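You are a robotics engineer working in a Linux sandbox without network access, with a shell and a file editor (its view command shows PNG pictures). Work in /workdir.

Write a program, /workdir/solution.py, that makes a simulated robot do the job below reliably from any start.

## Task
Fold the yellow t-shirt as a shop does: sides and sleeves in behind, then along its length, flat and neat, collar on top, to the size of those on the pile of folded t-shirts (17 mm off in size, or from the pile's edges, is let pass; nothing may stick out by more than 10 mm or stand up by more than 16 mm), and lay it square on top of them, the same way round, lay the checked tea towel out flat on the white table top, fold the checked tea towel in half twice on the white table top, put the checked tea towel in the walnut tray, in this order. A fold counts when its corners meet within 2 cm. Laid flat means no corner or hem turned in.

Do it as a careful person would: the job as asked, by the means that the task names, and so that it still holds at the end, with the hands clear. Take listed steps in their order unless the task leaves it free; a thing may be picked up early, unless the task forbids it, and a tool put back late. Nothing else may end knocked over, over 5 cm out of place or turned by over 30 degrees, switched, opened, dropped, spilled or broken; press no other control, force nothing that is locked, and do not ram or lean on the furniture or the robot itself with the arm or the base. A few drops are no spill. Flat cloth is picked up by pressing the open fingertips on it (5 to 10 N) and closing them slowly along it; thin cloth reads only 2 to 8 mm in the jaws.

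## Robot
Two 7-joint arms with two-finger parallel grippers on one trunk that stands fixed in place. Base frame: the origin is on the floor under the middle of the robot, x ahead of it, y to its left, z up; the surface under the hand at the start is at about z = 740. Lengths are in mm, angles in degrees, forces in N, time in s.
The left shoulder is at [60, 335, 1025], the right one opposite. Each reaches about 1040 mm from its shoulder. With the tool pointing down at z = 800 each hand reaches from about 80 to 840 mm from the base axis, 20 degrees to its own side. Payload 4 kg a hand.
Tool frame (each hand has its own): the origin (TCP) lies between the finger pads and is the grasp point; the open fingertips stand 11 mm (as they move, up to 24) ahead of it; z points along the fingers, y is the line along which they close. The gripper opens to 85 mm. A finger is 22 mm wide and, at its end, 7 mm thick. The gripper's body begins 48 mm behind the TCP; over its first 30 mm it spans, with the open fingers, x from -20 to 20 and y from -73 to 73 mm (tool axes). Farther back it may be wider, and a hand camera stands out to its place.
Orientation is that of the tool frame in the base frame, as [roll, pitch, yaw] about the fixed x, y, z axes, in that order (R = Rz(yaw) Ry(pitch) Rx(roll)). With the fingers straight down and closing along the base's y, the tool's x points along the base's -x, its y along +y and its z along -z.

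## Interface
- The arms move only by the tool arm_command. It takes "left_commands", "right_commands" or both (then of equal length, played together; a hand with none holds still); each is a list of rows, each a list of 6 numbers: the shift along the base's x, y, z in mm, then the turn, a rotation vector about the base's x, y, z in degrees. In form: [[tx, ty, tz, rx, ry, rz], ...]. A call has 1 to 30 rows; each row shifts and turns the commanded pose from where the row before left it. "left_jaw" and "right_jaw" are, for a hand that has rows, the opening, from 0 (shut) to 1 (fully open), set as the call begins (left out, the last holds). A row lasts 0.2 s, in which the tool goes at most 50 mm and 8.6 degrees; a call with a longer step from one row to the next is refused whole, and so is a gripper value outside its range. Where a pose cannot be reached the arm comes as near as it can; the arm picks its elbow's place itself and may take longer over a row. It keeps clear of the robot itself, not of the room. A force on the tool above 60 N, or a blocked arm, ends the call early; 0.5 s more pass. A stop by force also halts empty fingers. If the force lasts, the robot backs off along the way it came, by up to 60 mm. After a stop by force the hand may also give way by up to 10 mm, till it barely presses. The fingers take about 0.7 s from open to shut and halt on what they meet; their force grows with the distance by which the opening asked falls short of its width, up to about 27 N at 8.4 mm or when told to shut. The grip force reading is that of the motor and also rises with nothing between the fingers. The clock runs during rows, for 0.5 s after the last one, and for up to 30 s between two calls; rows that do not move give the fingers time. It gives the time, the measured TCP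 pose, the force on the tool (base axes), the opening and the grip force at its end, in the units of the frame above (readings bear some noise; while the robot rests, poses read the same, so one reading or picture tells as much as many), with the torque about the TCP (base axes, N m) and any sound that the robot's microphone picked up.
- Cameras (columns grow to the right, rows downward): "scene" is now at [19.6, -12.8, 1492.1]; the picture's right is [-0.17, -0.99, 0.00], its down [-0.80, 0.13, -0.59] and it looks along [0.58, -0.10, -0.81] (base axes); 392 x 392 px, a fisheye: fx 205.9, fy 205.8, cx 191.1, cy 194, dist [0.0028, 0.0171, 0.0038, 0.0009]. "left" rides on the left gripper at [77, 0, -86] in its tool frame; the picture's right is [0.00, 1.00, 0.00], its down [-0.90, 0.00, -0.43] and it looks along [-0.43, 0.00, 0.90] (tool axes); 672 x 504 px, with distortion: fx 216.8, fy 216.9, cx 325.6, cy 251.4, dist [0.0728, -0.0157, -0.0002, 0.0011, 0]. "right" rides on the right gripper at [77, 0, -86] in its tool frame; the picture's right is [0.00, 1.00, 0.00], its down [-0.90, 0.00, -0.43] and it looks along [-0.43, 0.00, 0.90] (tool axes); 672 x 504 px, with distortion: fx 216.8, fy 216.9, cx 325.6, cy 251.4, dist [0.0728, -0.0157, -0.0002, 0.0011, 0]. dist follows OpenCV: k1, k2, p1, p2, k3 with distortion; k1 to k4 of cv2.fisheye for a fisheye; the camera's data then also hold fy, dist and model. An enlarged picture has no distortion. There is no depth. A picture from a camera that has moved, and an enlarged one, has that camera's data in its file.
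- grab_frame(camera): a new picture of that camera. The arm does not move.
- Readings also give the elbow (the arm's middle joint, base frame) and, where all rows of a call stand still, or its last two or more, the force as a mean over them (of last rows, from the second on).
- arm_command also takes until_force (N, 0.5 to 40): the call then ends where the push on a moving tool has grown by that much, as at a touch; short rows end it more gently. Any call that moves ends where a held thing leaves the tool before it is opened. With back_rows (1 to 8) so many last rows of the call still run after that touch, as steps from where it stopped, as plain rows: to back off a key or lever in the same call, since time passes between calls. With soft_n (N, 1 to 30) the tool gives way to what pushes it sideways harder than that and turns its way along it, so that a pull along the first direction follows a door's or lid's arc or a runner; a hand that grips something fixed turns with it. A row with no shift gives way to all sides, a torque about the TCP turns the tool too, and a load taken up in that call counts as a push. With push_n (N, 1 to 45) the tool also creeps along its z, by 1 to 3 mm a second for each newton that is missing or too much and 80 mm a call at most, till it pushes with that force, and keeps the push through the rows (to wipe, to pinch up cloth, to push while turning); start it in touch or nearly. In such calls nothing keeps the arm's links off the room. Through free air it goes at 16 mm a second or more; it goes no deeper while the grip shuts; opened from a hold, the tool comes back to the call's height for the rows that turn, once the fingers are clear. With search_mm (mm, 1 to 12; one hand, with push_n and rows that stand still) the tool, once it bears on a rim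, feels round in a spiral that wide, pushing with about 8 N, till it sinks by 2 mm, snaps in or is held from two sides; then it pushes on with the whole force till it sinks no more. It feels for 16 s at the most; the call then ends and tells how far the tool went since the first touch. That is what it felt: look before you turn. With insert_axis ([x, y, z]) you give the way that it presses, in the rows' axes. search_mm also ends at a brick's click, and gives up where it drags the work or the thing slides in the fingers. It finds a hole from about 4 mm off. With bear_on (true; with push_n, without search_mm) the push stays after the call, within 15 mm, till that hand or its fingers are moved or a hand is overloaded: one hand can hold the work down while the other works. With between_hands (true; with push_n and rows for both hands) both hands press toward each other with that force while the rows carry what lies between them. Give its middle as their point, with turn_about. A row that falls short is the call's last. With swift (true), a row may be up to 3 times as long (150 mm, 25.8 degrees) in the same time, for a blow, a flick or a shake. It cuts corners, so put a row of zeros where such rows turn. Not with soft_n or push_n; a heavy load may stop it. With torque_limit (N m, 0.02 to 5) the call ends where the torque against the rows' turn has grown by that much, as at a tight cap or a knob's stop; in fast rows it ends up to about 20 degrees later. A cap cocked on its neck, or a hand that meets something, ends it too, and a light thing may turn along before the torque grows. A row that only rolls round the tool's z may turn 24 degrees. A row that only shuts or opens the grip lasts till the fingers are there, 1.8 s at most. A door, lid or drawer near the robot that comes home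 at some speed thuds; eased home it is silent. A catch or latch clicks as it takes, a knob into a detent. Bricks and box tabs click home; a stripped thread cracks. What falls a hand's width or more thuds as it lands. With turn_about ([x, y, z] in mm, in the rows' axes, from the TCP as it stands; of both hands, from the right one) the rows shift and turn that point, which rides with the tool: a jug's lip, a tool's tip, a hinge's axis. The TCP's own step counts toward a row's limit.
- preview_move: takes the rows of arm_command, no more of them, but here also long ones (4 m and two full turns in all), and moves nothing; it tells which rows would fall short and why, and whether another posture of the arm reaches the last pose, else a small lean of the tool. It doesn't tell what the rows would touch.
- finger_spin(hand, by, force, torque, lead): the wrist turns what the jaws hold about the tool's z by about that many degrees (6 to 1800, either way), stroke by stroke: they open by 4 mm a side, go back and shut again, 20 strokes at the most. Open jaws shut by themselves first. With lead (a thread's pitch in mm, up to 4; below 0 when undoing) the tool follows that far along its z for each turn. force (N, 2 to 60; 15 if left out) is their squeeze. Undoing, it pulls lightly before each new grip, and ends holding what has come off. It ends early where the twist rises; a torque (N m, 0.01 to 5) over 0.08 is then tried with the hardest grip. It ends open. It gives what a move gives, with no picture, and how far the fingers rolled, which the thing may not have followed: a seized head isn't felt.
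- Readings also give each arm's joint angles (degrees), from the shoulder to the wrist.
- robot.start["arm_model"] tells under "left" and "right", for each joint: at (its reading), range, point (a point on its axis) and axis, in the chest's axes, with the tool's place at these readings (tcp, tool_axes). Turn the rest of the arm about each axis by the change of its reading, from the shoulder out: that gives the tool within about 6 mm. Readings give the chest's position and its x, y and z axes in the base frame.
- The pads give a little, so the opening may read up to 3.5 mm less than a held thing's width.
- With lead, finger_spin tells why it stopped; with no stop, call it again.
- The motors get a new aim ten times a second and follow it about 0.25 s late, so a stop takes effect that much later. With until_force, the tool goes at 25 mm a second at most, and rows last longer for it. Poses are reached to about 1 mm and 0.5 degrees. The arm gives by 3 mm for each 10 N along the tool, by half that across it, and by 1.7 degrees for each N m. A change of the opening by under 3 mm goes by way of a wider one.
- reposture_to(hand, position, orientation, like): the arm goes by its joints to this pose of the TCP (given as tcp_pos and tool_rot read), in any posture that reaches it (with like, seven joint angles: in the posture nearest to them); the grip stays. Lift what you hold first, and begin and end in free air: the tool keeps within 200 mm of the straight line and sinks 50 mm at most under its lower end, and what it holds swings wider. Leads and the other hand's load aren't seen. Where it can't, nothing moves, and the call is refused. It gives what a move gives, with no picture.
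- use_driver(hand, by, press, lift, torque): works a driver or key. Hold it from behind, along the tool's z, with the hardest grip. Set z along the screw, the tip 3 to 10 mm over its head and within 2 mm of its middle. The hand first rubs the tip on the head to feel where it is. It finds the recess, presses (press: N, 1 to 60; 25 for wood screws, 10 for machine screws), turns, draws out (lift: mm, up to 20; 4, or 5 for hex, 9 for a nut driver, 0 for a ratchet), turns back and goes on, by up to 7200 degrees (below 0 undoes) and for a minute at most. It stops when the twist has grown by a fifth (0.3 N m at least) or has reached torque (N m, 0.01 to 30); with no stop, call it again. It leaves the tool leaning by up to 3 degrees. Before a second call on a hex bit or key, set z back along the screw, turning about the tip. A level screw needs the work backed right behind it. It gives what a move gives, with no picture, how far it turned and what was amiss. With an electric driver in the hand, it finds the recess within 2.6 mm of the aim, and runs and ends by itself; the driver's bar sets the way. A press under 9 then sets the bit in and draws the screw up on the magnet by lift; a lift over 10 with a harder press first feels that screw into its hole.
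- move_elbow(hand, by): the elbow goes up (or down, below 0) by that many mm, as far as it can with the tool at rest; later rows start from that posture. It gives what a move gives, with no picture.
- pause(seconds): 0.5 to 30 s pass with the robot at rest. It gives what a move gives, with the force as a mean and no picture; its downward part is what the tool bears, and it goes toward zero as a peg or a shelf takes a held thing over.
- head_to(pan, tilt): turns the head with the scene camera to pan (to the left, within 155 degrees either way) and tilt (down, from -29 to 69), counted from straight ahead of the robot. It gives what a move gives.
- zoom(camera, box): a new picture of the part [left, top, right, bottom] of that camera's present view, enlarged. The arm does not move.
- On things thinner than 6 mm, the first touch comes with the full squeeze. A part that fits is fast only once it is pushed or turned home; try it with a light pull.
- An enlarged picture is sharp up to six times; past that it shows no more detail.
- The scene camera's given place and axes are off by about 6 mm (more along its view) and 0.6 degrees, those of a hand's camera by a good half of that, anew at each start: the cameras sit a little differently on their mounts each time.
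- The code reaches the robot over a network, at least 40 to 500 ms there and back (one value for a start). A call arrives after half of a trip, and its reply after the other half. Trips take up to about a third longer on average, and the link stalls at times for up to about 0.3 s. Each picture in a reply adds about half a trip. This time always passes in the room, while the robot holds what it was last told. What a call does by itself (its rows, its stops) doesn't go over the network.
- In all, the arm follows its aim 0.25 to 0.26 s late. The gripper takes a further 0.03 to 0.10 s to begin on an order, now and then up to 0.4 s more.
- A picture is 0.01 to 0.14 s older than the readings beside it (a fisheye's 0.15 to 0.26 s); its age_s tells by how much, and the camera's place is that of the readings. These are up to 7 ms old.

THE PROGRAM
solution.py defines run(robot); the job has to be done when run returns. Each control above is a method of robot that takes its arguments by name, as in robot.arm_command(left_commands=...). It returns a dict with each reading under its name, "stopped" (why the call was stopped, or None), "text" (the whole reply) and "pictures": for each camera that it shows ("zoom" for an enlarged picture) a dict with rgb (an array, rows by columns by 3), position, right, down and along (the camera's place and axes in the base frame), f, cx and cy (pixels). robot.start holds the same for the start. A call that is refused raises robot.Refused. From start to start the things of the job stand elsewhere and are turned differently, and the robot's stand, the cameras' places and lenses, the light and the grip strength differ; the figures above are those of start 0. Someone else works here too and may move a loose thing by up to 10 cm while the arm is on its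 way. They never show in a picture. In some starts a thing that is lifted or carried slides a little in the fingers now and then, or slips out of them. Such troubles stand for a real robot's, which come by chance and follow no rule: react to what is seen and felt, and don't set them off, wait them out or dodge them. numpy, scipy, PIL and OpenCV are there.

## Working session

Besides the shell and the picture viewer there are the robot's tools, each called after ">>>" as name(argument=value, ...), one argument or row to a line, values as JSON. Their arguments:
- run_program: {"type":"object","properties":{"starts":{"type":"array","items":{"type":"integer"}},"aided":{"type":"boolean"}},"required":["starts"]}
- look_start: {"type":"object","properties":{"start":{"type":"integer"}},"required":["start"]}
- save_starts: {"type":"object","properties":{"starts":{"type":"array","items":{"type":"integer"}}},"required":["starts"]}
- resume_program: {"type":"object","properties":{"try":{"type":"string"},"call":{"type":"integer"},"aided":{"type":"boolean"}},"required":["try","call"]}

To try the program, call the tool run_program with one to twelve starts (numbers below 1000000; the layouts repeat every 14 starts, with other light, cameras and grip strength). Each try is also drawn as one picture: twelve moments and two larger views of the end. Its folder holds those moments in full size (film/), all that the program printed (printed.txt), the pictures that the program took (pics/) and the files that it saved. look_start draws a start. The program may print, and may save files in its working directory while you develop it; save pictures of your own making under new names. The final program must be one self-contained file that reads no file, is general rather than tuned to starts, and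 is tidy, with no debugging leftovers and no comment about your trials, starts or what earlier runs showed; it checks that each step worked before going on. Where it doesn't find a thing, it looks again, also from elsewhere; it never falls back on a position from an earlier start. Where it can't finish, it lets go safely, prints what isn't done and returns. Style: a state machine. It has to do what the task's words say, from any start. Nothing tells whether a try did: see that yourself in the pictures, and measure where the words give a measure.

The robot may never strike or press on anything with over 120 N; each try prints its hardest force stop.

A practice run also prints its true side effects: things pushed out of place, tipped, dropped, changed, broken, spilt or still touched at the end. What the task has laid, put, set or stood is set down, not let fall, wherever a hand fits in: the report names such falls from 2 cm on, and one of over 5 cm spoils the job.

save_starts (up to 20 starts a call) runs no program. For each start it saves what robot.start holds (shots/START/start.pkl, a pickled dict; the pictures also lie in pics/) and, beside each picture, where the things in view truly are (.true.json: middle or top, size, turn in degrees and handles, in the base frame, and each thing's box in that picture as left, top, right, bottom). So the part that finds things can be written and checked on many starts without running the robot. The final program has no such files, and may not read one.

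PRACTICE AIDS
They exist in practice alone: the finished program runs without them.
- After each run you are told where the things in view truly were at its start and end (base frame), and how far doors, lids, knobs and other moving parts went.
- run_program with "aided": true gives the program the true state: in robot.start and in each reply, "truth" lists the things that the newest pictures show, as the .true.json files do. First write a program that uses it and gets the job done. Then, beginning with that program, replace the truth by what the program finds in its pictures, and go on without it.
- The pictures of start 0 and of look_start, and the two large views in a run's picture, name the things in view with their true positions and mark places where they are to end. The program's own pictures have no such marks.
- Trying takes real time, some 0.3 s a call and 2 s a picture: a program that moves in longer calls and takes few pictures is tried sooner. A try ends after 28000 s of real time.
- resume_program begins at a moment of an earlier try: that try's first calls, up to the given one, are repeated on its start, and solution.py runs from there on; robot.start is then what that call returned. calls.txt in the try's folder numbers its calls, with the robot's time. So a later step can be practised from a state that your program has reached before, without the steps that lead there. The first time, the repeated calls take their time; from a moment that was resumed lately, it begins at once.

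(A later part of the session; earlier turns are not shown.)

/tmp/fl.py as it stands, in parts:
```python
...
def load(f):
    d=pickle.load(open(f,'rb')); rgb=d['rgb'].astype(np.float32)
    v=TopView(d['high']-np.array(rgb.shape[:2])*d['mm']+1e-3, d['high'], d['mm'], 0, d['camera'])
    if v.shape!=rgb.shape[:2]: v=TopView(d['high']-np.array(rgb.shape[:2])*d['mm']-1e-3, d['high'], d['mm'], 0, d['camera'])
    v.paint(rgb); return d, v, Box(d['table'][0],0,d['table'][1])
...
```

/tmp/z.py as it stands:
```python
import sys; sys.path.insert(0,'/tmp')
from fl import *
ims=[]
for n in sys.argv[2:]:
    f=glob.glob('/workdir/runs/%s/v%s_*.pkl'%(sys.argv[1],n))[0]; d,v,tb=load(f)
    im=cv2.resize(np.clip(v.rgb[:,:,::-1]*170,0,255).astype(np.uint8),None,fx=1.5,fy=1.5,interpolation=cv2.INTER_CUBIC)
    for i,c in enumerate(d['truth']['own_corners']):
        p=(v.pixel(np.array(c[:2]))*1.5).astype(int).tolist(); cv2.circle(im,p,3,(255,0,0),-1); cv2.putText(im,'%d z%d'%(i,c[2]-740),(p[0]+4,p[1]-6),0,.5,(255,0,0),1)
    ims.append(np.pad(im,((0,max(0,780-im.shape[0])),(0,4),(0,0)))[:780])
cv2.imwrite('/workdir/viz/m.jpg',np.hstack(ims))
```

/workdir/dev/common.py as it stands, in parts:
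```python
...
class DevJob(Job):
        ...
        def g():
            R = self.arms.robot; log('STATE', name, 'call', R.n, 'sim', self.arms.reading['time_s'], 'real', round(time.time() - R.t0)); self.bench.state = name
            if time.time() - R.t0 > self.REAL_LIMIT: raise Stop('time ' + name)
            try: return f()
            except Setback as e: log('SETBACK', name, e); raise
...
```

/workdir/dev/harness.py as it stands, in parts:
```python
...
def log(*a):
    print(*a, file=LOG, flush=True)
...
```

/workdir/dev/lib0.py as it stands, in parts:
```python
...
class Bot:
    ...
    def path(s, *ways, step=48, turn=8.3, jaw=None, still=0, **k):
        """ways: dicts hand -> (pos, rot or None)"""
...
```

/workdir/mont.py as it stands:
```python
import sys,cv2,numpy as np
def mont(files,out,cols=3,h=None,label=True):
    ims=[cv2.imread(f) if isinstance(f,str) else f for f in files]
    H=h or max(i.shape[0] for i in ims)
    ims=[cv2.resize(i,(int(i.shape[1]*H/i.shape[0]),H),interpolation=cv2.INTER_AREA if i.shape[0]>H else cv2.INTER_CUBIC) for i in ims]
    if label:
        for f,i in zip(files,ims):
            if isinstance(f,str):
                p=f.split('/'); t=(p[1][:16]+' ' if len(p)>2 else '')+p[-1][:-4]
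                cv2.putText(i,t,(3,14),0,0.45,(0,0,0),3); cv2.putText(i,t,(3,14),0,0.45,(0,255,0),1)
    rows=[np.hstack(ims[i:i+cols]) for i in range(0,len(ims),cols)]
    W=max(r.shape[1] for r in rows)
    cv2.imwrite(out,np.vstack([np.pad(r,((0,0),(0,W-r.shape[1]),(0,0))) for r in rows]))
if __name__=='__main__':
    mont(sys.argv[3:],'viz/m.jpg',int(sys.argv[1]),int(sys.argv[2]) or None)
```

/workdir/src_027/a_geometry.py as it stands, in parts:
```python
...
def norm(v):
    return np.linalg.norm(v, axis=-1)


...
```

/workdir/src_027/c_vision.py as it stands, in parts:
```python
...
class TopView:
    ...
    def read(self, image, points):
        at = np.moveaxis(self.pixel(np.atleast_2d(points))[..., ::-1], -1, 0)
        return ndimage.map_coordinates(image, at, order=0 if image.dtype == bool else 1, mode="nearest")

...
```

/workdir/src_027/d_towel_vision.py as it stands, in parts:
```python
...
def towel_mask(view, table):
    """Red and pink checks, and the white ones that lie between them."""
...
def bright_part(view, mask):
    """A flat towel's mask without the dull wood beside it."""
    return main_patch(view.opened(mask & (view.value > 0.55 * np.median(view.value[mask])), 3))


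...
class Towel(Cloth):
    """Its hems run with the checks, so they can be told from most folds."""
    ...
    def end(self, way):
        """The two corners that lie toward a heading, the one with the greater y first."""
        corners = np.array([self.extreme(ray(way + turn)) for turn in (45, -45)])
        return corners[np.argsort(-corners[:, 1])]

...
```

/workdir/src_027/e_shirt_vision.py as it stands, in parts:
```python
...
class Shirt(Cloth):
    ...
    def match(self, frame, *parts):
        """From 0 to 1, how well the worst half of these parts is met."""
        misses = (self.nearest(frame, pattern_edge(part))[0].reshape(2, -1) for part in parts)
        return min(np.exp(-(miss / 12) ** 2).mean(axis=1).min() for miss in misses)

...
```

View /workdir/viz/m.jpg

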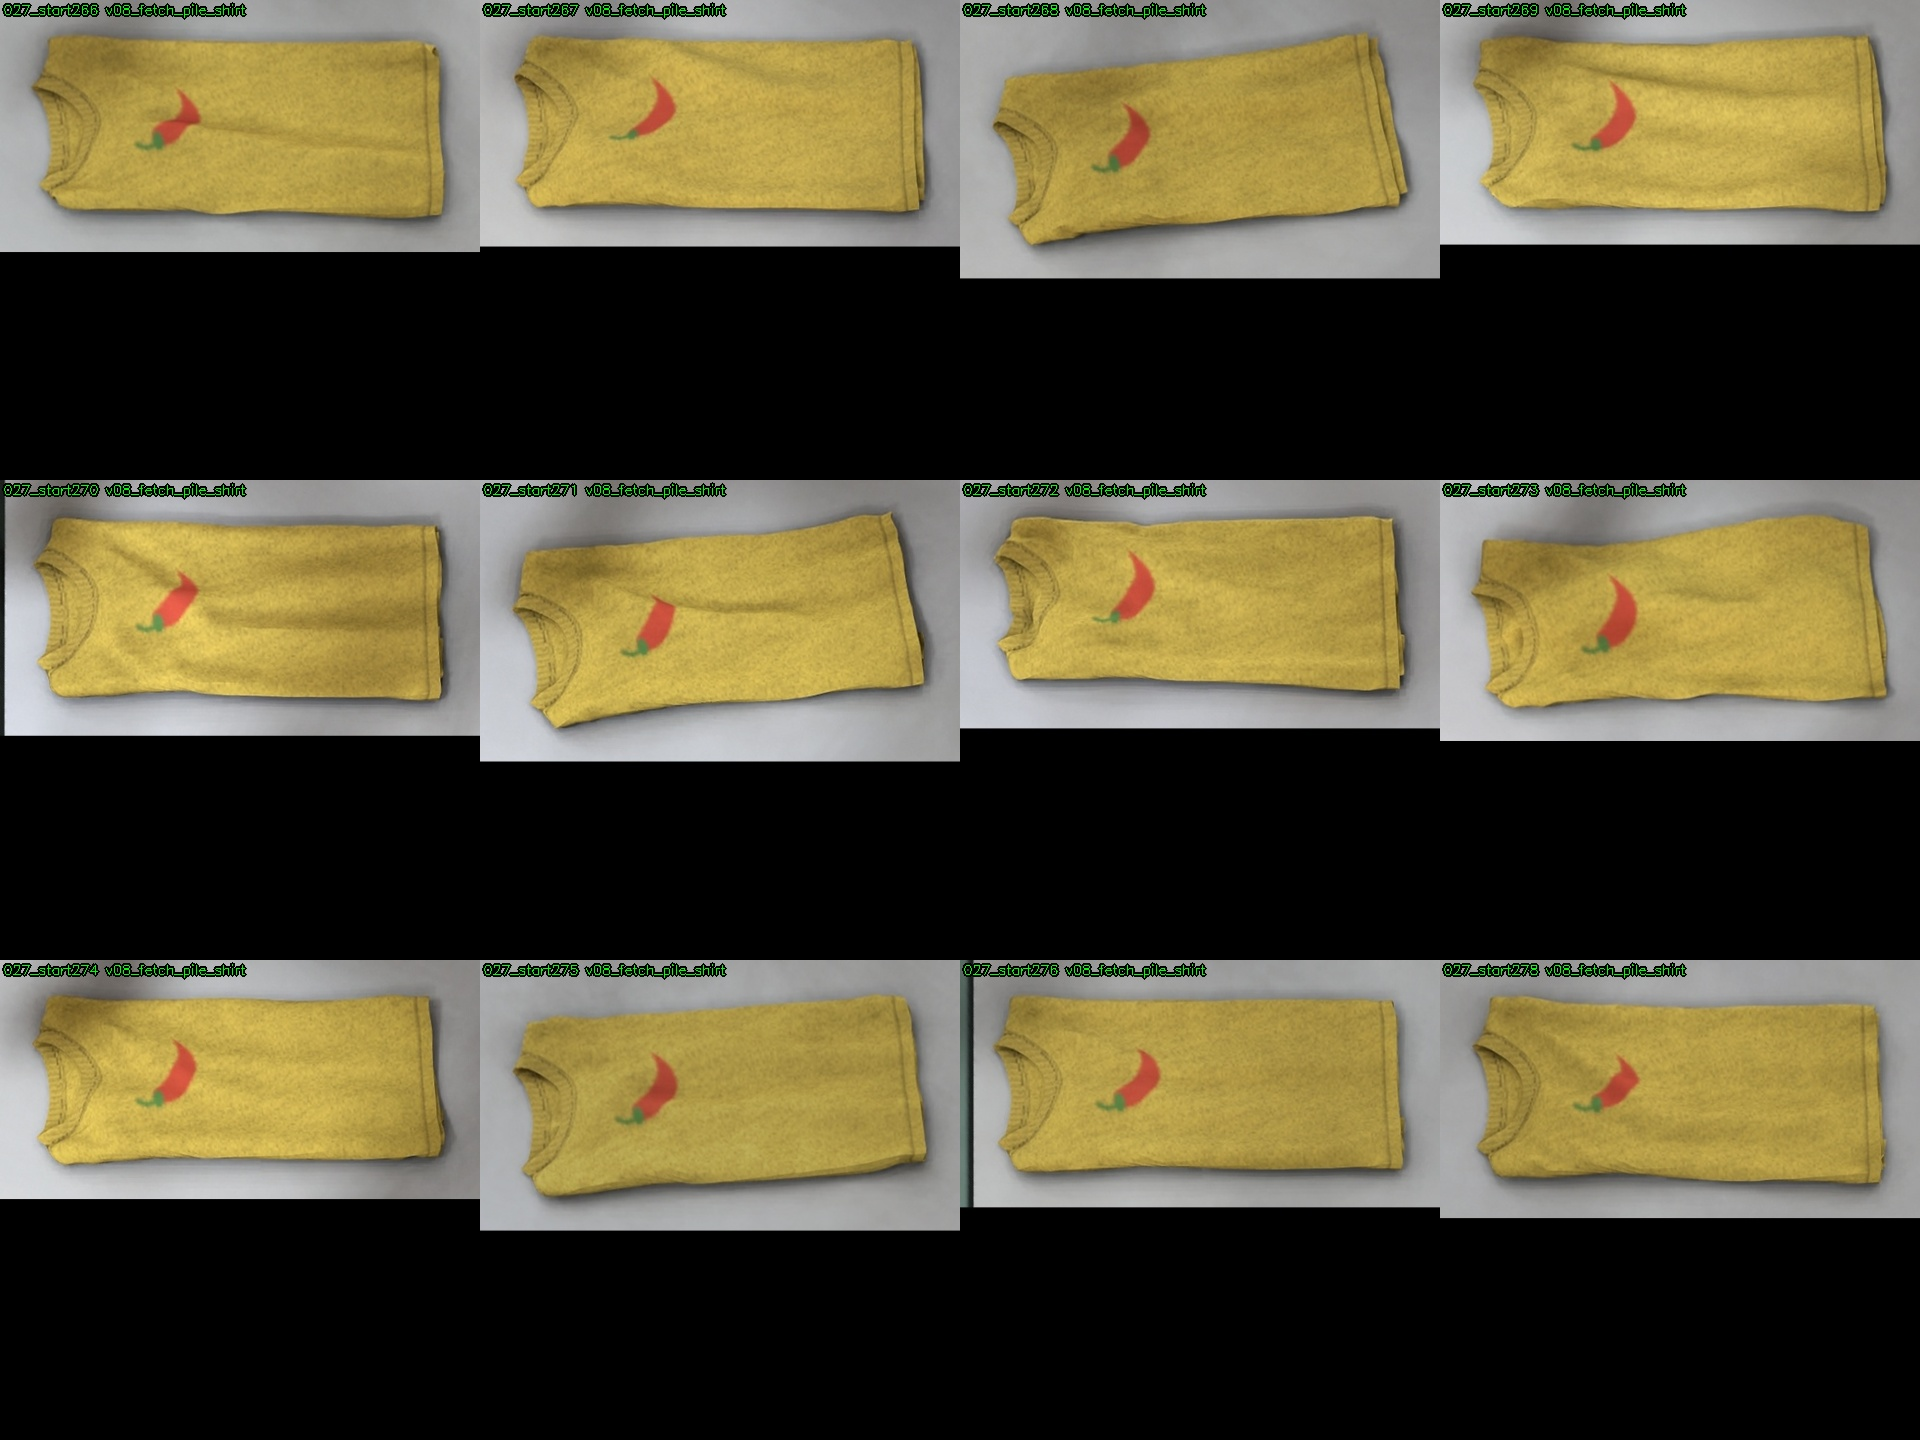

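```bash
cd /workdir && python3 dev/r.py runs/027_start267 runs/027_start275 runs/027_start271 runs/027_start278 | cut -c1-210
```

```text
start267 FAULT folded shirt p14:38 LF437 p15:73 LT223 p16:80 LT347 p17:87(-6) LT239 p18:88(-6) S0 S2 p19:88(-11) LT239 p20:88(-24) S0 S2 p21:90(-25) LT LT368 p22:90(-18) S0 S2 p23:90(-10) LT240 p24:91(1) S0 S2 
start275 p14:37 LF519 p15:53 LT202 p16:89(16) S0 S2 p17:91(41) LT !the left hand is empty p18:89(76) S0 S2 p19:96(62) S0 S1 p20:97(53) S1 p21:98(59) LT LT386 p22:99(8) S0 S2 p23:99(5) LT240 p24:91(3) S0 S2 p25:
    edge_to p30 0.97 top 8 [-434,5,-5] [-431,0,-13] x [329,334] z [-3,-12,1,2] beyond 0 -5 HALVE@578/5028 
    check_f p32 0.51 top 11 [0,4,1] [2,-1,5] x [763,763] z [3,7,2,2] ex[2,7] beyond -139 916 
    edge_to p33 0.49 top 10 [2,0,2] [-2,-1,7] x [374,376] z [4,9,2,2] beyond -44 4 
    edge_to p34 0.49 top 10 [2,0,2] [-8,-1,10] x [329,337] z [4,-2,-12,2] beyond -1 0 
    check_f p36 0.26 top 18 rel [[-1,-2,3],[4,2,6],[1,4,12],[-3,-2,1]] MAX 13 ex[5,0] beyond -163 6
start271 p14:23 trail p15:35 LF415 p16:79 LT !slip p17:41 LT335 p18:51 LF279 p19:63 trail p20:52 LT217 p21:72 LT283 p22:80 LT296 p23:82 LT222 p24:97(30) S0 S2 p25:98(24) S2 S3 p26:99(24) S2 p27:99(25) LT375 p28
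    edge_to p32 0.97 top 11 [422,3,15] [423,9,24] x [340,343] z [1,11,-13,-14] beyond -6 -3 
    edge_to p33 0.96 top 11 [418,4,19] [420,11,28] x [339,341] z [1,11,-17,-18] beyond -3 -5 HALVE@575/4454 
    check_f p35 0.5 top 14 [11,9,-12] [-2,0,-8] x [753,764] z [1,6,14,13] ex[3,0] beyond -144 917 
    edge_to p36 0.51 top 13 [10,-11,-12] [1,1,-7] x [372,373] z [1,6,13,13] beyond -45 -12 
    edge_to p37 0.51 top 13 [10,-11,-12] [1,1,-6] x [329,330] z [1,4,10,13] beyond 0 -4 
    check_f p39 0.26 top 18 rel [[-4,-6,1],[8,1,9],[8,-2,6],[-14,6,10]] MAX 24 ex[3,-1] beyond -161 -4 
    edge_to p40 0.25 top 15 rel [[-3,-5,1],[7,1,9],[9,-2,7],[-13,7,10]] MAX 24 beyond 1 -1 
    edge_to p41 0.25 top 15 rel [[-3,-5,1],[7,1,9],[9,-2,7],[-13,7,10]] MAX 24 beyond 1 -2 in tray? -12 [0,-1] 
    check_t p44 0.25 top 24 rel [[-1,-5,7],[5,-1,17],[6,-1,13],[-10,8,14]] MAX 18
start278 p14:32 LF LF LF513 p15:55 LT171 p16:90(1) S0 S2 p17:94(-13) S1 p18:97(-18) S2 p19:98(-16) LT224 p20:99(2) S0 S2 p21:98(0) beyond -102 -29 
    edge_to p22 0.97 top 11 [-432,2,-4] [-433,-10,-14] x [328,332] z [-1,-9,5,3] beyond 2 3 HALVE@352/3141 
    check_f p24 0.51 top 15 [10,-1,5] [2,-8,-1] x [760,765] z [6,2,3,1] ex[5,1] beyond -145 888 
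    edge_to p25 0.5 top 14 [-4,-12,3] [-8,-2,-1] x [371,379] z [4,2,3,1] beyond -42 -2 
    edge_to p26 0.51 top 14 [-3,-11,4] [-7,-1,-1] x [329,336] z [5,-1,0,1] beyond -2 -8 
    check_f p28 0.27 top 18 rel [[3,-1,1],[1,-5,3],[-10,-4,4],[7,11,1]] MAX 23 ex[2,6] beyond -163 6 
    edge_to p29 0.26 top 15 rel [[3,-1,1],[1,-5,3],[-12,-5,3],[7,11,1]] MAX 25 beyond -1 5 
    edge_to p30 0.26 top 15 rel [[3,-1,1],[1,-5,3],[-12,-5,3],[7,11,1]] MAX 25 beyond -1 5 in tray? -11 [5,6] 
    check_t p33 0.26 top 26 rel [[4,0,8],[3,-2,12],[-15,-6,9],[7,7,7]] MAX 26
```

```bash
cd /workdir && python3 dev/r.py runs/027* runs/025* | grep '^start' | sed 's/FAULT folded shirt//' | cut -c1-420; python3 /tmp/z.py 027_start278 22 24 26 28 && cp viz/m.jpg viz/m1.jpg; python3 /tmp/z.py 027_start271 33 35 37 39
```

```text
start266  p14:40 LF424 p15:62 LT374 p16:98(-8) S0 S2 p17:99(-9) LT228 p18:97(-1) S0 S2 p19:99(-6) beyond -103 58 
start267  p14:38 LF437 p15:73 LT223 p16:80 LT347 p17:87(-6) LT239 p18:88(-6) S0 S2 p19:88(-11) LT239 p20:88(-24) S0 S2 p21:90(-25) LT LT368 p22:90(-18) S0 S2 p23:90(-10) LT240 p24:91(1) S0 S2 p25:91(2) LT231 p26:90(-2) S0 S2 p27:90(1) LT LT349 p28:90(-10) S0 S2 p29:91(-14) LT242 p30:91(1) S0 S2 p31:91(0) LT363 p32:90(3) S0 S2
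start268 p14:28 trail p15:35 LT277 p16:48 LT480 p17:61 LT237 p18:99(10) S0 S2 p19:99(5) beyond -99 49 
start269  p14:23 trail p15:24 LF375 p16:57 LT223 p17:97(6) S0 S2 p18:98(5) beyond -97 5 
start270 p14:33 LF LF LF LF trail p15:44 LF520 p16:54 LT219 p17:86(-39) LT !slip p18:29 LT351 p19:58 LT205 p20:88(-39) S0 S2 p21:93(-8) S2 S3 p22:93(8) LT225 p23:98(15) S0 S2 p24:98(6) beyond -87 -17 
start271 p14:23 trail p15:35 LF415 p16:79 LT !slip p17:41 LT335 p18:51 LF279 p19:63 trail p20:52 LT217 p21:72 LT283 p22:80 LT296 p23:82 LT222 p24:97(30) S0 S2 p25:98(24) S2 S3 p26:99(24) S2 p27:99(25) LT375 p28:97(19) S0 S2 p29:97(22) LT239 p30:98(2) S0 S2 p31:99(4) beyond -96 2 
start272  p14:37 LF361 p15:69 LT238 p16:95(51) S0 S2 p17:96(63) LT380 p18:99(5) S0 S2 p19:99(-2) LT240 p20:98(2) S0 S2 p21:99(-1) beyond -94 -24 
start273 p14:20 trail p15:35 LF430 p16:62 LT237 p17:98(7) S0 S2 p18:98(2) beyond -99 13 
start274  p14:44 LF !slip p15:34 LF354 p16:58 LT178 p17:81 LT !the right hand is empty p18:78 LT332 p19:87(-4) LT244 p20:93(-13) S0 S2 p21:96(1) beyond -37 -6 
start275 p14:37 LF519 p15:53 LT202 p16:89(16) S0 S2 p17:91(41) LT !the left hand is empty p18:89(76) S0 S2 p19:96(62) S0 S1 p20:97(53) S1 p21:98(59) LT LT386 p22:99(8) S0 S2 p23:99(5) LT240 p24:91(3) S0 S2 p25:91(-5) LT LT385 p26:99(10) S0 S2 p27:100(4) LT224 p28:95(21) S0 S2 p29:98(7) beyond -92 22 
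start276 p14:37 LT LT LF293 p15:74 LT180 p16:92(-27) LT377 p17:93(21) S0 S2 p18:96(14) LT226 p19:97(3) S0 S2 p20:98(0) beyond -90 4 
start278 p14:32 LF LF LF513 p15:55 LT171 p16:90(1) S0 S2 p17:94(-13) S1 p18:97(-18) S2 p19:98(-16) LT224 p20:99(2) S0 S2 p21:98(0) beyond -102 -29 
start226 p1:20 trail p2:32 LF433 p3:55 LT192 p4:94(-8) S0 S2 p5:97(16) S2 S3 p6:99(19) p7:100(17) S0 p8:100(14) beyond -104 16 
start231 p1:20 trail p2:44 LF490 p3:56 LT208 p4:85 LT382 p5:97(-15) S0 S2 p6:97(1) LT252 p7:97(-1) S0 S2 p8:99(1) beyond -100 -10 
start235 p1:23 trail p2:48 LF487 p3:57 LT491 p4:60 LT529 p5:34 LF444 p6:56 LT208 p7:87(-6) LT223 p8:97(19) S0 S2 p9:99(-3) beyond -96 -25 
start237 p1:20 trail p2:31 LF374 p3:61 LT240 p4:98(9) S0 S2 p5:99(12) beyond -95 -30 
start240 p1:20 trail p2:30 LF500 p3:59 LT233 p4:95(11) S0 S2 p5:97(12) S3 p6:98(15) beyond -109 58 
start245 p1:20 trail p2:30 LT !the left hand is empty p3:31 LF323 p4:57 LT222 p5:99(5) S0 S2 p6:99(1) beyond -92 -12 
start249 p1:23 trail p2:32 LF !slip p3:32 LF289 p4:60 LT176 p5:80 LT225 p6:95(14) p7:98(13) S0 S2 p8:98(9) beyond -45 -53 
start251 p1:20 trail p2:26 trail p3:32 LT334 p4:76 LT379 p5:99(1) S0 S2 p6:100(2) LT239 p7:97(-2) S0 S2 p8:98(-2) beyond -88 -3 
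start254 p1:20 trail p2:31 LF423 p3:50 LT421 p4:65 LT368 p5:95(5) S0 S2 p6:97(7) LT226 p7:94(13) S0 S2 p8:97(1) beyond -109 57 
start259 p1:20 trail p2:29 LF423 p3:39 LF419 p4:36 LT119 p5:75 LT230 p6:41 LF471 p7:49 LT194 p8:75 LT212 p9:89(63) LT237 p10:96(9) S0 S2 p11:97(3) S3 p12:98(4) beyond -94 23 
start263 p1:23 trail p2:44 LF493 p3:55 LT248 p4:98(-15) S0 S2 p5:98(-8) beyond -109 17 
start265 p1:20 trail p2:25 LF !the left hand is empty p3:25 LF289 p4:49 LT226 p5:99(5) S0 S2 p6:99(0) beyond -99 -7 
```

View /workdir/viz/m1.jpg

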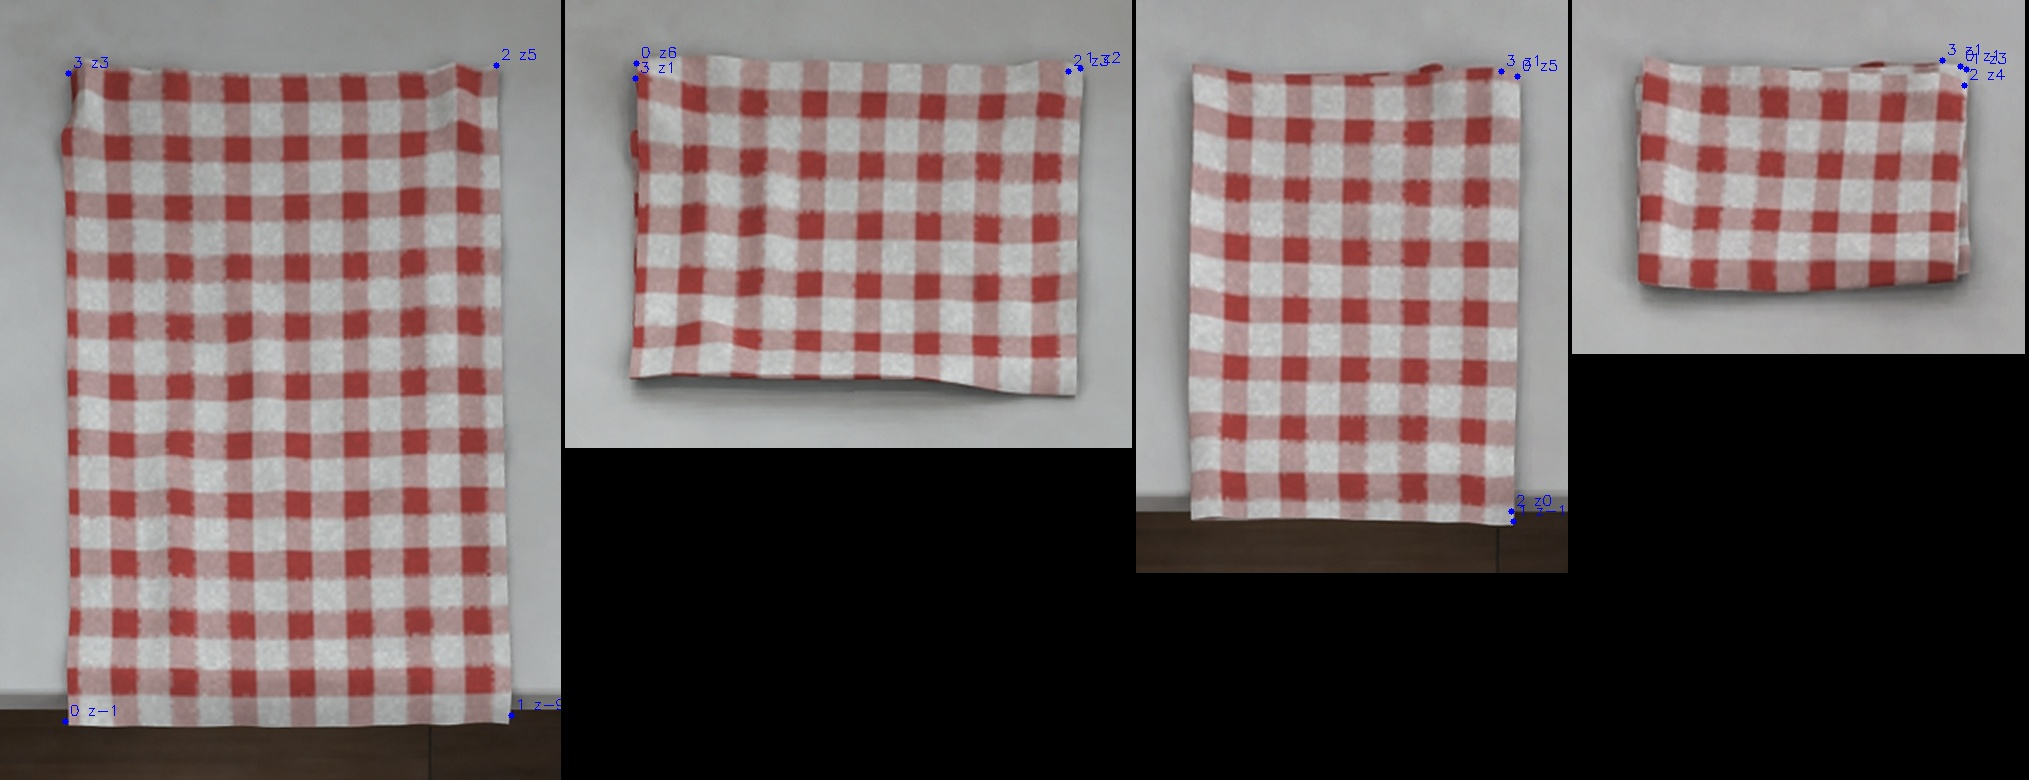

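View /workdir/viz/m.jpg

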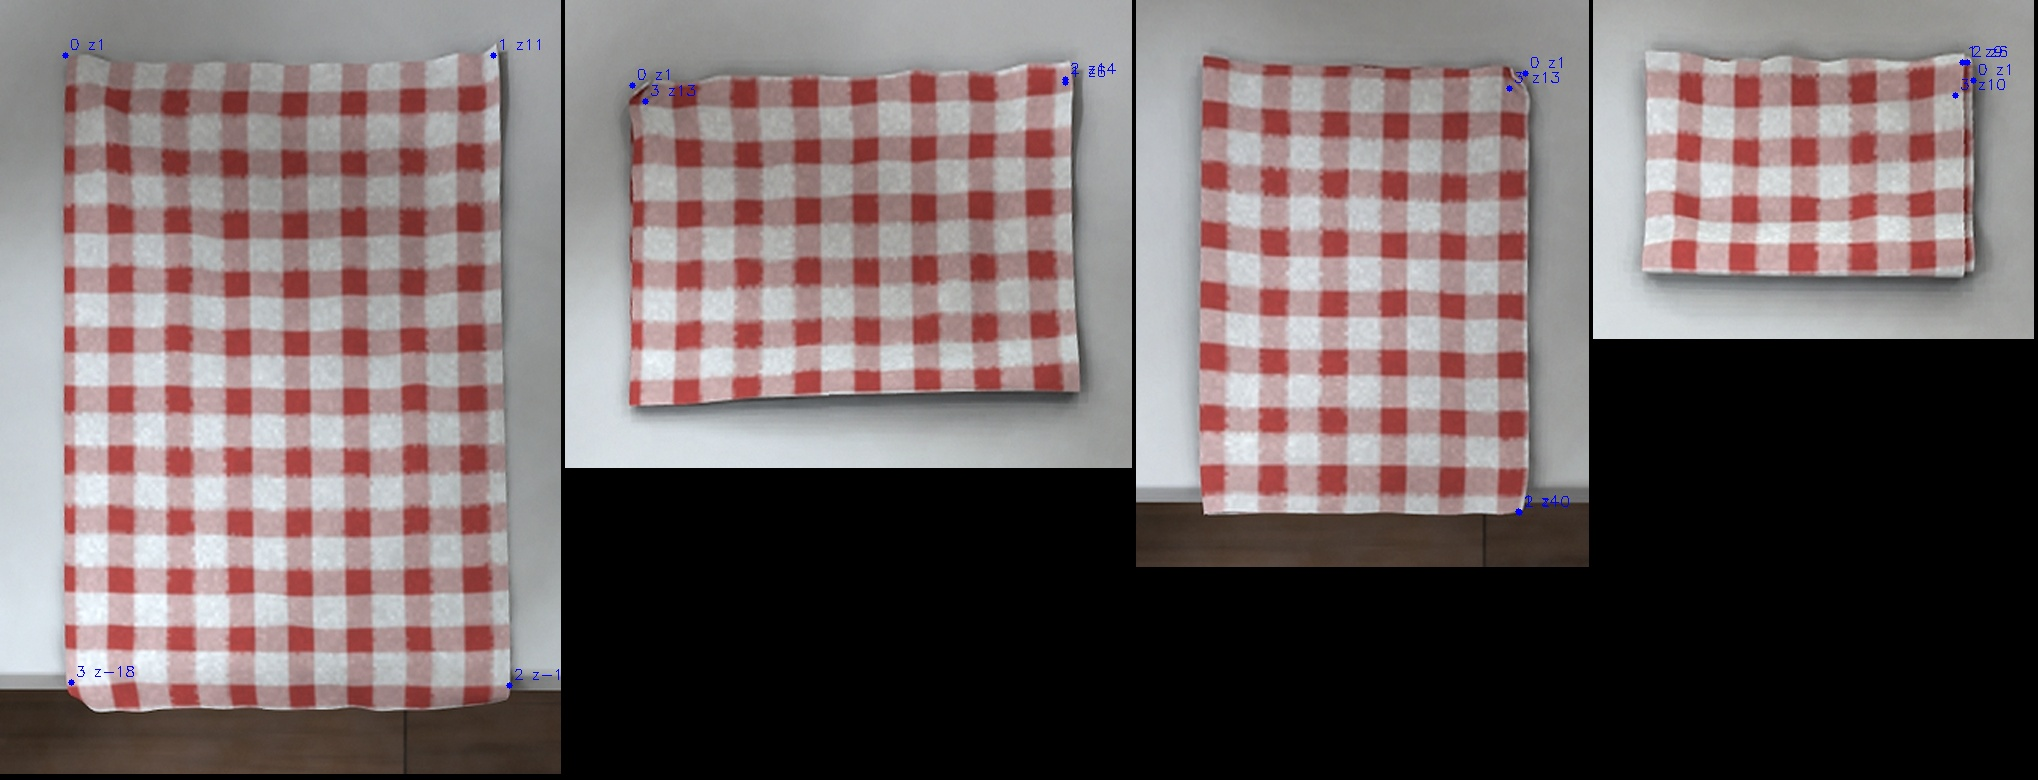

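```bash
cd /workdir && cat /tmp/fl.py | head -20; cat > /tmp/h1.py <<'E'
import sys; sys.path.insert(0,'/tmp')
from fl import *
import ast
I=lambda a: np.round(a).astype(int).tolist()
rows=[]
for r in sorted(sum((glob.glob('/workdir/'+a) for a in sys.argv[1:]),[])):
    L=open(r+'/log.txt').read().split('\n')
    for i,l in enumerate(L):
        if not l.startswith('STATE halve'): continue
        k=[k for k,x in enumerate(L[i:]) if x.startswith('RES')]
        if not k or any('SETBACK' in x for x in L[i:i+k[0]]): continue
        pic=int([x for x in L[:i] if x.startswith('PIC')][-1].split()[1])
        d,v,tb=load(glob.glob(r+'/v%02d_*.pkl'%pic)[0]); t=Towel(v,bright_part(v,towel_mask(v,tb)),tb,4)
        c=np.array(d['truth']['own_corners'])-[0,0,740]
        e=np.array(ast.literal_eval([x for x in L[i:i+k[0]] if x.startswith('   T checke')][-1][12:])['own_corners'])-[0,0,740]
        o=sorted(np.argsort(c[:,0])[:2],key=lambda j:-c[j,1]); m=[3-j for j in o]
        far,near=t.end(0),t.end(180)
        loc=t.border; fe=loc[loc[:,0]>far[:,0].mean()-25]; ym=far[:,1].mean()
        prof=[fe[abs(fe[:,1]-ym-y)<5,0].max() for y in (125,90,0,-90,-125)]
        seg=L[i:i+k[0]]
        P=[(x.split()[0],ast.literal_eval(re.search(r'\[.*?\]',x).group(0)),float(re.search(r' w([\d.-]+)',x).group(1))) for x in seg if re.match(r'      [lr] \[',x)]
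        held=[p for p in P if p[2]<6]; g=[held[0][1],held[1][1]]; f=[held[-2][1],held[-1][1]]
        print(r[-3:],'farvis-true',I(far-c[m,:2]),'z',I(c[m,2]),'prof',I(prof-c[m,0].mean()),'len',I(c[m,0]-c[o,0]),'nz',I(c[o,2]),'nvis',I(near[:,0]-c[o,0]),'far-grip',I(c[m,0]-np.array(g)[:,0]),'end-far',I(np.array(f)[:,0]-c[m,0]),'top-end',I(e[o,0]-np.array(f)[:,0]),'ERR',I((e[o]-e[m])[:,:2]))
E
python3 /tmp/h1.py 'runs/025*' 'runs/027*' | sed 's/, /,/g'
```

```text
import sys, glob, pickle, re, numpy as np, os
os.chdir('/tmp'); src=''.join(open(f).read() for f in sorted(glob.glob('/workdir/src/*.py'))); exec(src)
def load(f):
    d=pickle.load(open(f,'rb')); rgb=d['rgb'].astype(np.float32)
    v=TopView(d['high']-np.array(rgb.shape[:2])*d['mm']+1e-3, d['high'], d['mm'], 0, d['camera'])
    if v.shape!=rgb.shape[:2]: v=TopView(d['high']-np.array(rgb.shape[:2])*d['mm']-1e-3, d['high'], d['mm'], 0, d['camera'])
    v.paint(rgb); return d, v, Box(d['table'][0],0,d['table'][1])
if __name__=='__main__':
  for r in sorted(glob.glob('/workdir/'+sys.argv[1])):
    fs=sorted(glob.glob(r+'/v*_towel.pkl'))
    for f,n in zip(fs,fs[1:]):
        if 'spread' in f and 'edge' in n:
            d,v,tb=load(f); t=Towel(v,towel_mask(v,tb),tb); c=np.array(d['truth']['own_corners'])-[0,0,740]
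            c=c[[norm(c[:,:2]-k).argmin() for k in t.corners]]
            I=lambda a: np.round(a).astype(int).tolist()
            print(r[-3:], 'area %.3f'%(t.area/TOWEL_SIZE.prod()), 'short',I((TOWEL_SIZE-t.side_lengths()).ravel()), 'loss',I(t.corner_losses()),'blunt',I(t.bluntness()),'| true short',I([436,294,436,294]-norm(c-np.roll(c,-1,0))),'z',I(c[:,2]), 'in', I([(k-q[:2])@ray(t.box.angle+45+90*i) for i,(k,q) in enumerate(zip(t.corners,c))]), d['truth']['lies_open'])
226 farvis-true [[-5,-2],[-6,5]] z [3,1] prof [0,-8,-9,-6,-3] len [431,435] nz [-10,8] nvis [-4,3] far-grip [435,436] end-far [-3,0] top-end [3,-3] ERR [[-1,1],[-6,-1]]
231 farvis-true [[-3,-6],[-5,1]] z [1,7] prof [-3,-7,-8,-6,-5] len [430,434] nz [-12,-6] nvis [-1,-1] far-grip [433,433] end-far [2,-3] top-end [-2,2] ERR [[1,-4],[-1,-3]]
235 farvis-true [[-7,-2],[3,6]] z [1,1] prof [-2,-3,-4,-2,3] len [431,433] nz [-9,-8] nvis [-4,-3] far-grip [432,433] end-far [-6,1] top-end [2,7] ERR [[-5,-2],[7,5]]
237 farvis-true [[-2,-2],[-2,5]] z [6,1] prof [-3,-6,-8,-5,2] len [423,431] nz [-14,-10] nvis [-5,-4] far-grip [430,436] end-far [3,2] top-end [-6,3] ERR [[-3,-3],[0,1]]
240 farvis-true [[-4,-3],[-6,4]] z [2,1] prof [3,-2,-6,-5,-3] len [431,432] nz [-9,0] nvis [-2,2] far-grip [432,429] end-far [0,-2] top-end [7,0] ERR [[6,-1],[-2,2]]
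245 farvis-true [[-9,-3],[-1,0]] z [1,9] prof [-4,-6,-7,-3,0] len [424,433] nz [-14,-7] nvis [-6,-3] far-grip [430,432] end-far [-6,0] top-end [-2,0] ERR [[-8,-3],[0,4]]
249 farvis-true [[-4,-2],[-3,0]] z [5,1] prof [-1,-4,-7,-4,1] len [437,431] nz [16,-8] nvis [3,-3] far-grip [428,434] end-far [-6,2] top-end [14,0] ERR [[-1,2],[4,6]]
251 farvis-true [[-3,-6],[-6,4]] z [1,2] prof [2,-5,-7,-8,-5] len [426,433] nz [-13,1] nvis [-4,1] far-grip [434,429] end-far [4,-5] top-end [-6,6] ERR [[-4,-2],[1,-3]]
254 farvis-true [[0,-7],[-5,2]] z [1,3] prof [1,-4,-5,1,-2] len [426,432] nz [-13,-4] nvis [-5,-1] far-grip [429,430] end-far [3,-2] top-end [-8,2] ERR [[-3,-12],[2,0]]
259 farvis-true [[-4,-3],[-2,3]] z [1,3] prof [-1,-8,-4,-3,2] len [429,433] nz [-12,-5] nvis [-4,-1] far-grip [433,432] end-far [-1,-1] top-end [0,1] ERR [[-1,3],[-1,-2]]
263 farvis-true [[-5,-7],[-5,2]] z [2,1] prof [0,-3,-5,-4,-3] len [425,430] nz [-14,-7] nvis [-5,-2] far-grip [430,424] end-far [0,-9] top-end [3,9] ERR [[3,-9],[-1,3]]
265 farvis-true [[-6,-4],[-3,4]] z [1,1] prof [0,-4,-7,-6,-1] len [424,437] nz [-14,-3] nvis [-7,-1] far-grip [436,433] end-far [5,-5] top-end [-9,7] ERR [[-5,-6],[1,2]]
266 farvis-true [[-4,-3],[-6,4]] z [6,1] prof [-2,-8,-10,-9,-4] len [432,430] nz [-10,-11] nvis [-4,-6] far-grip [432,433] end-far [-4,-6] top-end [8,4] ERR [[4,2],[-2,-2]]
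268 farvis-true [[0,-7],[-2,3]] z [2,2] prof [1,-3,-5,-4,2] len [436,433] nz [-8,-6] nvis [-2,-1] far-grip [433,434] end-far [2,2] top-end [8,4] ERR [[12,-1],[12,-2]]
269 farvis-true [[-8,-4],[-2,3]] z [1,4] prof [-1,-5,-4,-4,3] len [435,432] nz [-1,-7] nvis [1,-3] far-grip [432,433] end-far [-5,2] top-end [4,2] ERR [[-1,2],[1,-1]]
270 farvis-true [[-6,-3],[-3,3]] z [3,5] prof [-2,-6,-9,-8,-3] len [433,431] nz [-6,-7] nvis [-4,-2] far-grip [431,435] end-far [-6,3] top-end [5,-1] ERR [[-5,1],[1,-2]]
271 farvis-true [[-7,-4],[2,1]] z [1,11] prof [-4,-9,-10,-8,-3] len [418,420] nz [-18,-17] nvis [-6,-7] far-grip [429,428] end-far [1,6] top-end [-7,3] ERR [[-11,-9],[2,0]]
272 farvis-true [[-8,-4],[-4,5]] z [1,1] prof [-4,-5,-6,-4,-3] len [434,430] nz [2,-10] nvis [1,-4] far-grip [427,431] end-far [-9,-3] top-end [5,1] ERR [[-5,3],[-3,-1]]
273 farvis-true [[-3,-2],[-7,3]] z [3,2] prof [0,-7,-6,-2,0] len [429,432] nz [-8,-5] nvis [-4,-2] far-grip [430,429] end-far [-1,-7] top-end [5,7] ERR [[1,2],[0,3]]
274 farvis-true [[-10,-4],[-4,3]] z [1,4] prof [-1,-2,-3,-1,-7] len [428,429] nz [-8,-9] nvis [-3,-2] far-grip [431,427] end-far [-7,-1] top-end [1,1] ERR [[-4,4],[2,3]]
275 farvis-true [[-8,-4],[-3,7]] z [2,1] prof [-3,-6,-10,-7,-2] len [434,431] nz [-3,-12] nvis [3,-5] far-grip [434,435] end-far [-1,4] top-end [1,3] ERR [[0,4],[2,-1]]
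276 farvis-true [[-3,-8],[-7,2]] z [1,2] prof [-2,-9,-11,-7,-4] len [433,431] nz [-6,-8] nvis [-3,-3] far-grip [434,432] end-far [0,-4] top-end [2,4] ERR [[3,-2],[2,-4]]
278 farvis-true [[5,-11],[-8,3]] z [3,5] prof [2,-4,-4,-4,-1] len [432,433] nz [-1,-9] nvis [0,-3] far-grip [428,432] end-far [5,-7] top-end [5,9] ERR [[10,-1],[2,-8]]
```

```bash
cd /workdir && cat > /tmp/h2.py <<'E'
import sys; sys.path.insert(0,'/tmp')
from fl import *
import ast
I=lambda a: np.round(a).astype(int).tolist()
for r in sorted(sum((glob.glob('/workdir/'+a) for a in sys.argv[1:]),[])):
    L=open(r+'/log.txt').read().split('\n')
    for i,l in enumerate(L):
        if not l.startswith('STATE quarter'): continue
        k=[k for k,x in enumerate(L[i:]) if x.startswith('RES')]
        if not k or any('SETBACK' in x for x in L[i:i+k[0]]): continue
        pic=int([x for x in L[:i] if x.startswith('PIC')][-1].split()[1])
        d,v,tb=load(glob.glob(r+'/v%02d_*.pkl'%pic)[0]); t=Towel(v,bright_part(v,towel_mask(v,tb)),tb,4)
        c=np.array(d['truth']['own_corners'])-[0,0,740]; oc=np.array(d['truth']['corners'])
        T=ast.literal_eval([x for x in L[i:i+k[0]] if x.startswith('   T checke')][-1][12:]); e=np.array(T['own_corners'])-[0,0,740]; oe=np.array(T['corners'])
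        o=sorted(np.argsort(c[:,0])[:2],key=lambda j:c[j,2]); m=[[1,0,3,2][j] for j in o]
        seg=L[i:i+k[0]]
        P=[(x.split()[0],ast.literal_eval(re.search(r'\[.*?\]',x).group(0)),float(re.search(r' w([\d.-]+)',x).group(1))) for x in seg if re.match(r'      [lr] \[',x)]
        held=[p for p in P if p[2]<6]; g=np.array([held[0][1],held[1][1]]); f=np.array([held[-2][1],held[-1][1]])
        farv=t.box.origin[0]+t.box.size[0]/2
        print(r[-3:],'w',held[0][2],held[1][2],'farv-true',I(farv-c[m,0]),'near-g',I(c[o,0]-g[1,0]),'nz',I(c[o,2]),'far-g',I(c[m,0]-g[1,0]),'end-far',I(f[1,0]-c[m,0]),'top-end',I(e[o,0]-f[1,0]),'moved',I((e-c)[m,:2].mean(0)),'ERR',I((e[o]-e[m])[:,:2]),'MAX',round(norm(e[:,None,:2]-e[:,:2]).max()),'y',round(t.centre[1]))
E
python3 /tmp/h2.py 'runs/025*' 'runs/027*' | sed 's/, /,/g'; python3 mont.py 4 400 $(for s in 266 278 269 271 274 276 273 270; do ls runs/027_start$s/v*quarter_towel_held.jpg; done)
```

```text
226 w 2.6 2.4 farv-true [0,-1] near-g [-1,-2] nz [-5,-2] far-g [293,294] end-far [-5,-6] top-end [1,5] moved [-2,2] ERR [[-2,-3],[2,3]] MAX 7 y 97
231 w 2.3 2.3 farv-true [-1,4] near-g [2,-1] nz [-4,-3] far-g [294,289] end-far [-4,0] top-end [2,4] moved [0,4] ERR [[-2,0],[3,1]] MAX 3 y 108
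235 w 2.5 2.3 farv-true [3,7] near-g [-286,-292] nz [-13,2] far-g [-2,-6] end-far [2,6] top-end [-5,-3] moved [2,-4] ERR [[0,11],[-3,1]] MAX 11 y 162
237 w 2.5 2.4 farv-true [2,5] near-g [8,0] nz [-13,4] far-g [293,290] end-far [-2,1] top-end [-4,4] moved [0,-2] ERR [[-3,4],[3,2]] MAX 8 y 76
240 w 2.4 2.9 farv-true [-2,-1] near-g [-285,-288] nz [-10,-5] far-g [5,4] end-far [-6,-4] top-end [-6,0] moved [-6,-4] ERR [[-4,-5],[1,1]] MAX 6 y 64
245 w 2.7 2.9 farv-true [1,3] near-g [-292,-286] nz [-6,-3] far-g [4,2] end-far [-6,-4] top-end [6,4] moved [3,-2] ERR [[-1,2],[-6,-6]] MAX 8 y 84
249 w 2.6 2.7 farv-true [0,-3] near-g [5,5] nz [-10,3] far-g [293,296] end-far [-4,-7] top-end [-6,-2] moved [-4,-4] ERR [[-6,18],[-6,-1]] MAX 19 y 178
251 w 2.6 2.5 farv-true [-3,1] near-g [-286,-288] nz [-4,-2] far-g [7,3] end-far [-8,-4] top-end [9,3] moved [-1,2] ERR [[4,7],[-2,-10]] MAX 18 y 63
254 w 2.6 2.8 farv-true [-3,9] near-g [3,0] nz [-7,-2] far-g [295,283] end-far [-6,6] top-end [-4,1] moved [-2,-6] ERR [[-5,-2],[7,-3]] MAX 8 y 61
259 w 2.4 2.4 farv-true [0,-2] near-g [3,-5] nz [-9,3] far-g [290,292] end-far [-8,-10] top-end [3,8] moved [1,-2] ERR [[-6,6],[-3,3]] MAX 9 y 79
263 w 2.6 2.4 farv-true [-2,8] near-g [-1,-2] nz [-7,-5] far-g [292,282] end-far [-9,1] top-end [5,5] moved [3,-1] ERR [[-4,-4],[0,1]] MAX 7 y 139
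265 w 2.6 2.7 farv-true [0,7] near-g [-273,-281] nz [-15,-6] far-g [9,2] end-far [-8,-1] top-end [4,10] moved [5,-4] ERR [[-4,6],[-1,8]] MAX 9 y 68
266 w 2.5 3.2 farv-true [-6,-3] near-g [-275,-285] nz [-8,-4] far-g [14,11] end-far [-12,-9] top-end [2,9] moved [3,0] ERR [[-13,-6],[-3,5]] MAX 14 y -2
268 w 2.8 2.8 farv-true [-4,-3] near-g [3,0] nz [-6,-4] far-g [295,294] end-far [-4,-3] top-end [4,7] moved [-3,-3] ERR [[3,-4],[7,-1]] MAX 14 y 72
269 w 2.6 2.1 farv-true [-1,0] near-g [5,-1] nz [-11,-2] far-g [293,292] end-far [-2,-1] top-end [5,4] moved [-7,-6] ERR [[11,4],[9,3]] MAX 12 y 21
270 w 2.7 3.4 farv-true [1,1] near-g [-1,-2] nz [2,16] far-g [290,290] end-far [-1,-1] top-end [5,5] moved [3,0] ERR [[2,4],[0,-3]] MAX 5 y 18
271 w 2.8 2.6 farv-true [1,11] near-g [0,0] nz [4,10] far-g [292,282] end-far [4,14] top-end [1,1] moved [-7,-4] ERR [[12,7],[22,-8]] MAX 23 y 30
272 w 2.5 3.3 farv-true [0,-1] near-g [-294,-299] nz [-8,9] far-g [-3,-2] end-far [0,-1] top-end [4,3] moved [-4,-5] ERR [[9,0],[6,-3]] MAX 9 y 30
273 w 3.1 2.5 farv-true [3,1] near-g [-1,-3] nz [-12,-4] far-g [288,290] end-far [0,-2] top-end [6,6] moved [2,0] ERR [[4,-3],[3,-2]] MAX 5 y 94
274 w 2.7 1.9 farv-true [1,1] near-g [-3,0] nz [-4,-1] far-g [293,293] end-far [1,1] top-end [7,3] moved [-4,-6] ERR [[14,8],[7,1]] MAX 16 y 25
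275 w 2.5 4.5 farv-true [0,-2] near-g [5,-3] nz [-12,-2] far-g [292,294] end-far [-1,-3] top-end [3,6] moved [-2,-2] ERR [[4,6],[5,4]] MAX 8 y 18
276 w 2.8 2.9 farv-true [-6,-3] near-g [3,-2] nz [-6,-3] far-g [295,292] end-far [-9,-6] top-end [3,7] moved [2,1] ERR [[-9,-6],[-1,-4]] MAX 11 y 15
278 w 2.4 2.5 farv-true [-1,-4] near-g [-1,6] nz [-1,0] far-g [296,299] end-far [1,-2] top-end [3,-8] moved [6,2] ERR [[-2,-4],[-17,-15]] MAX 23 y 19
```

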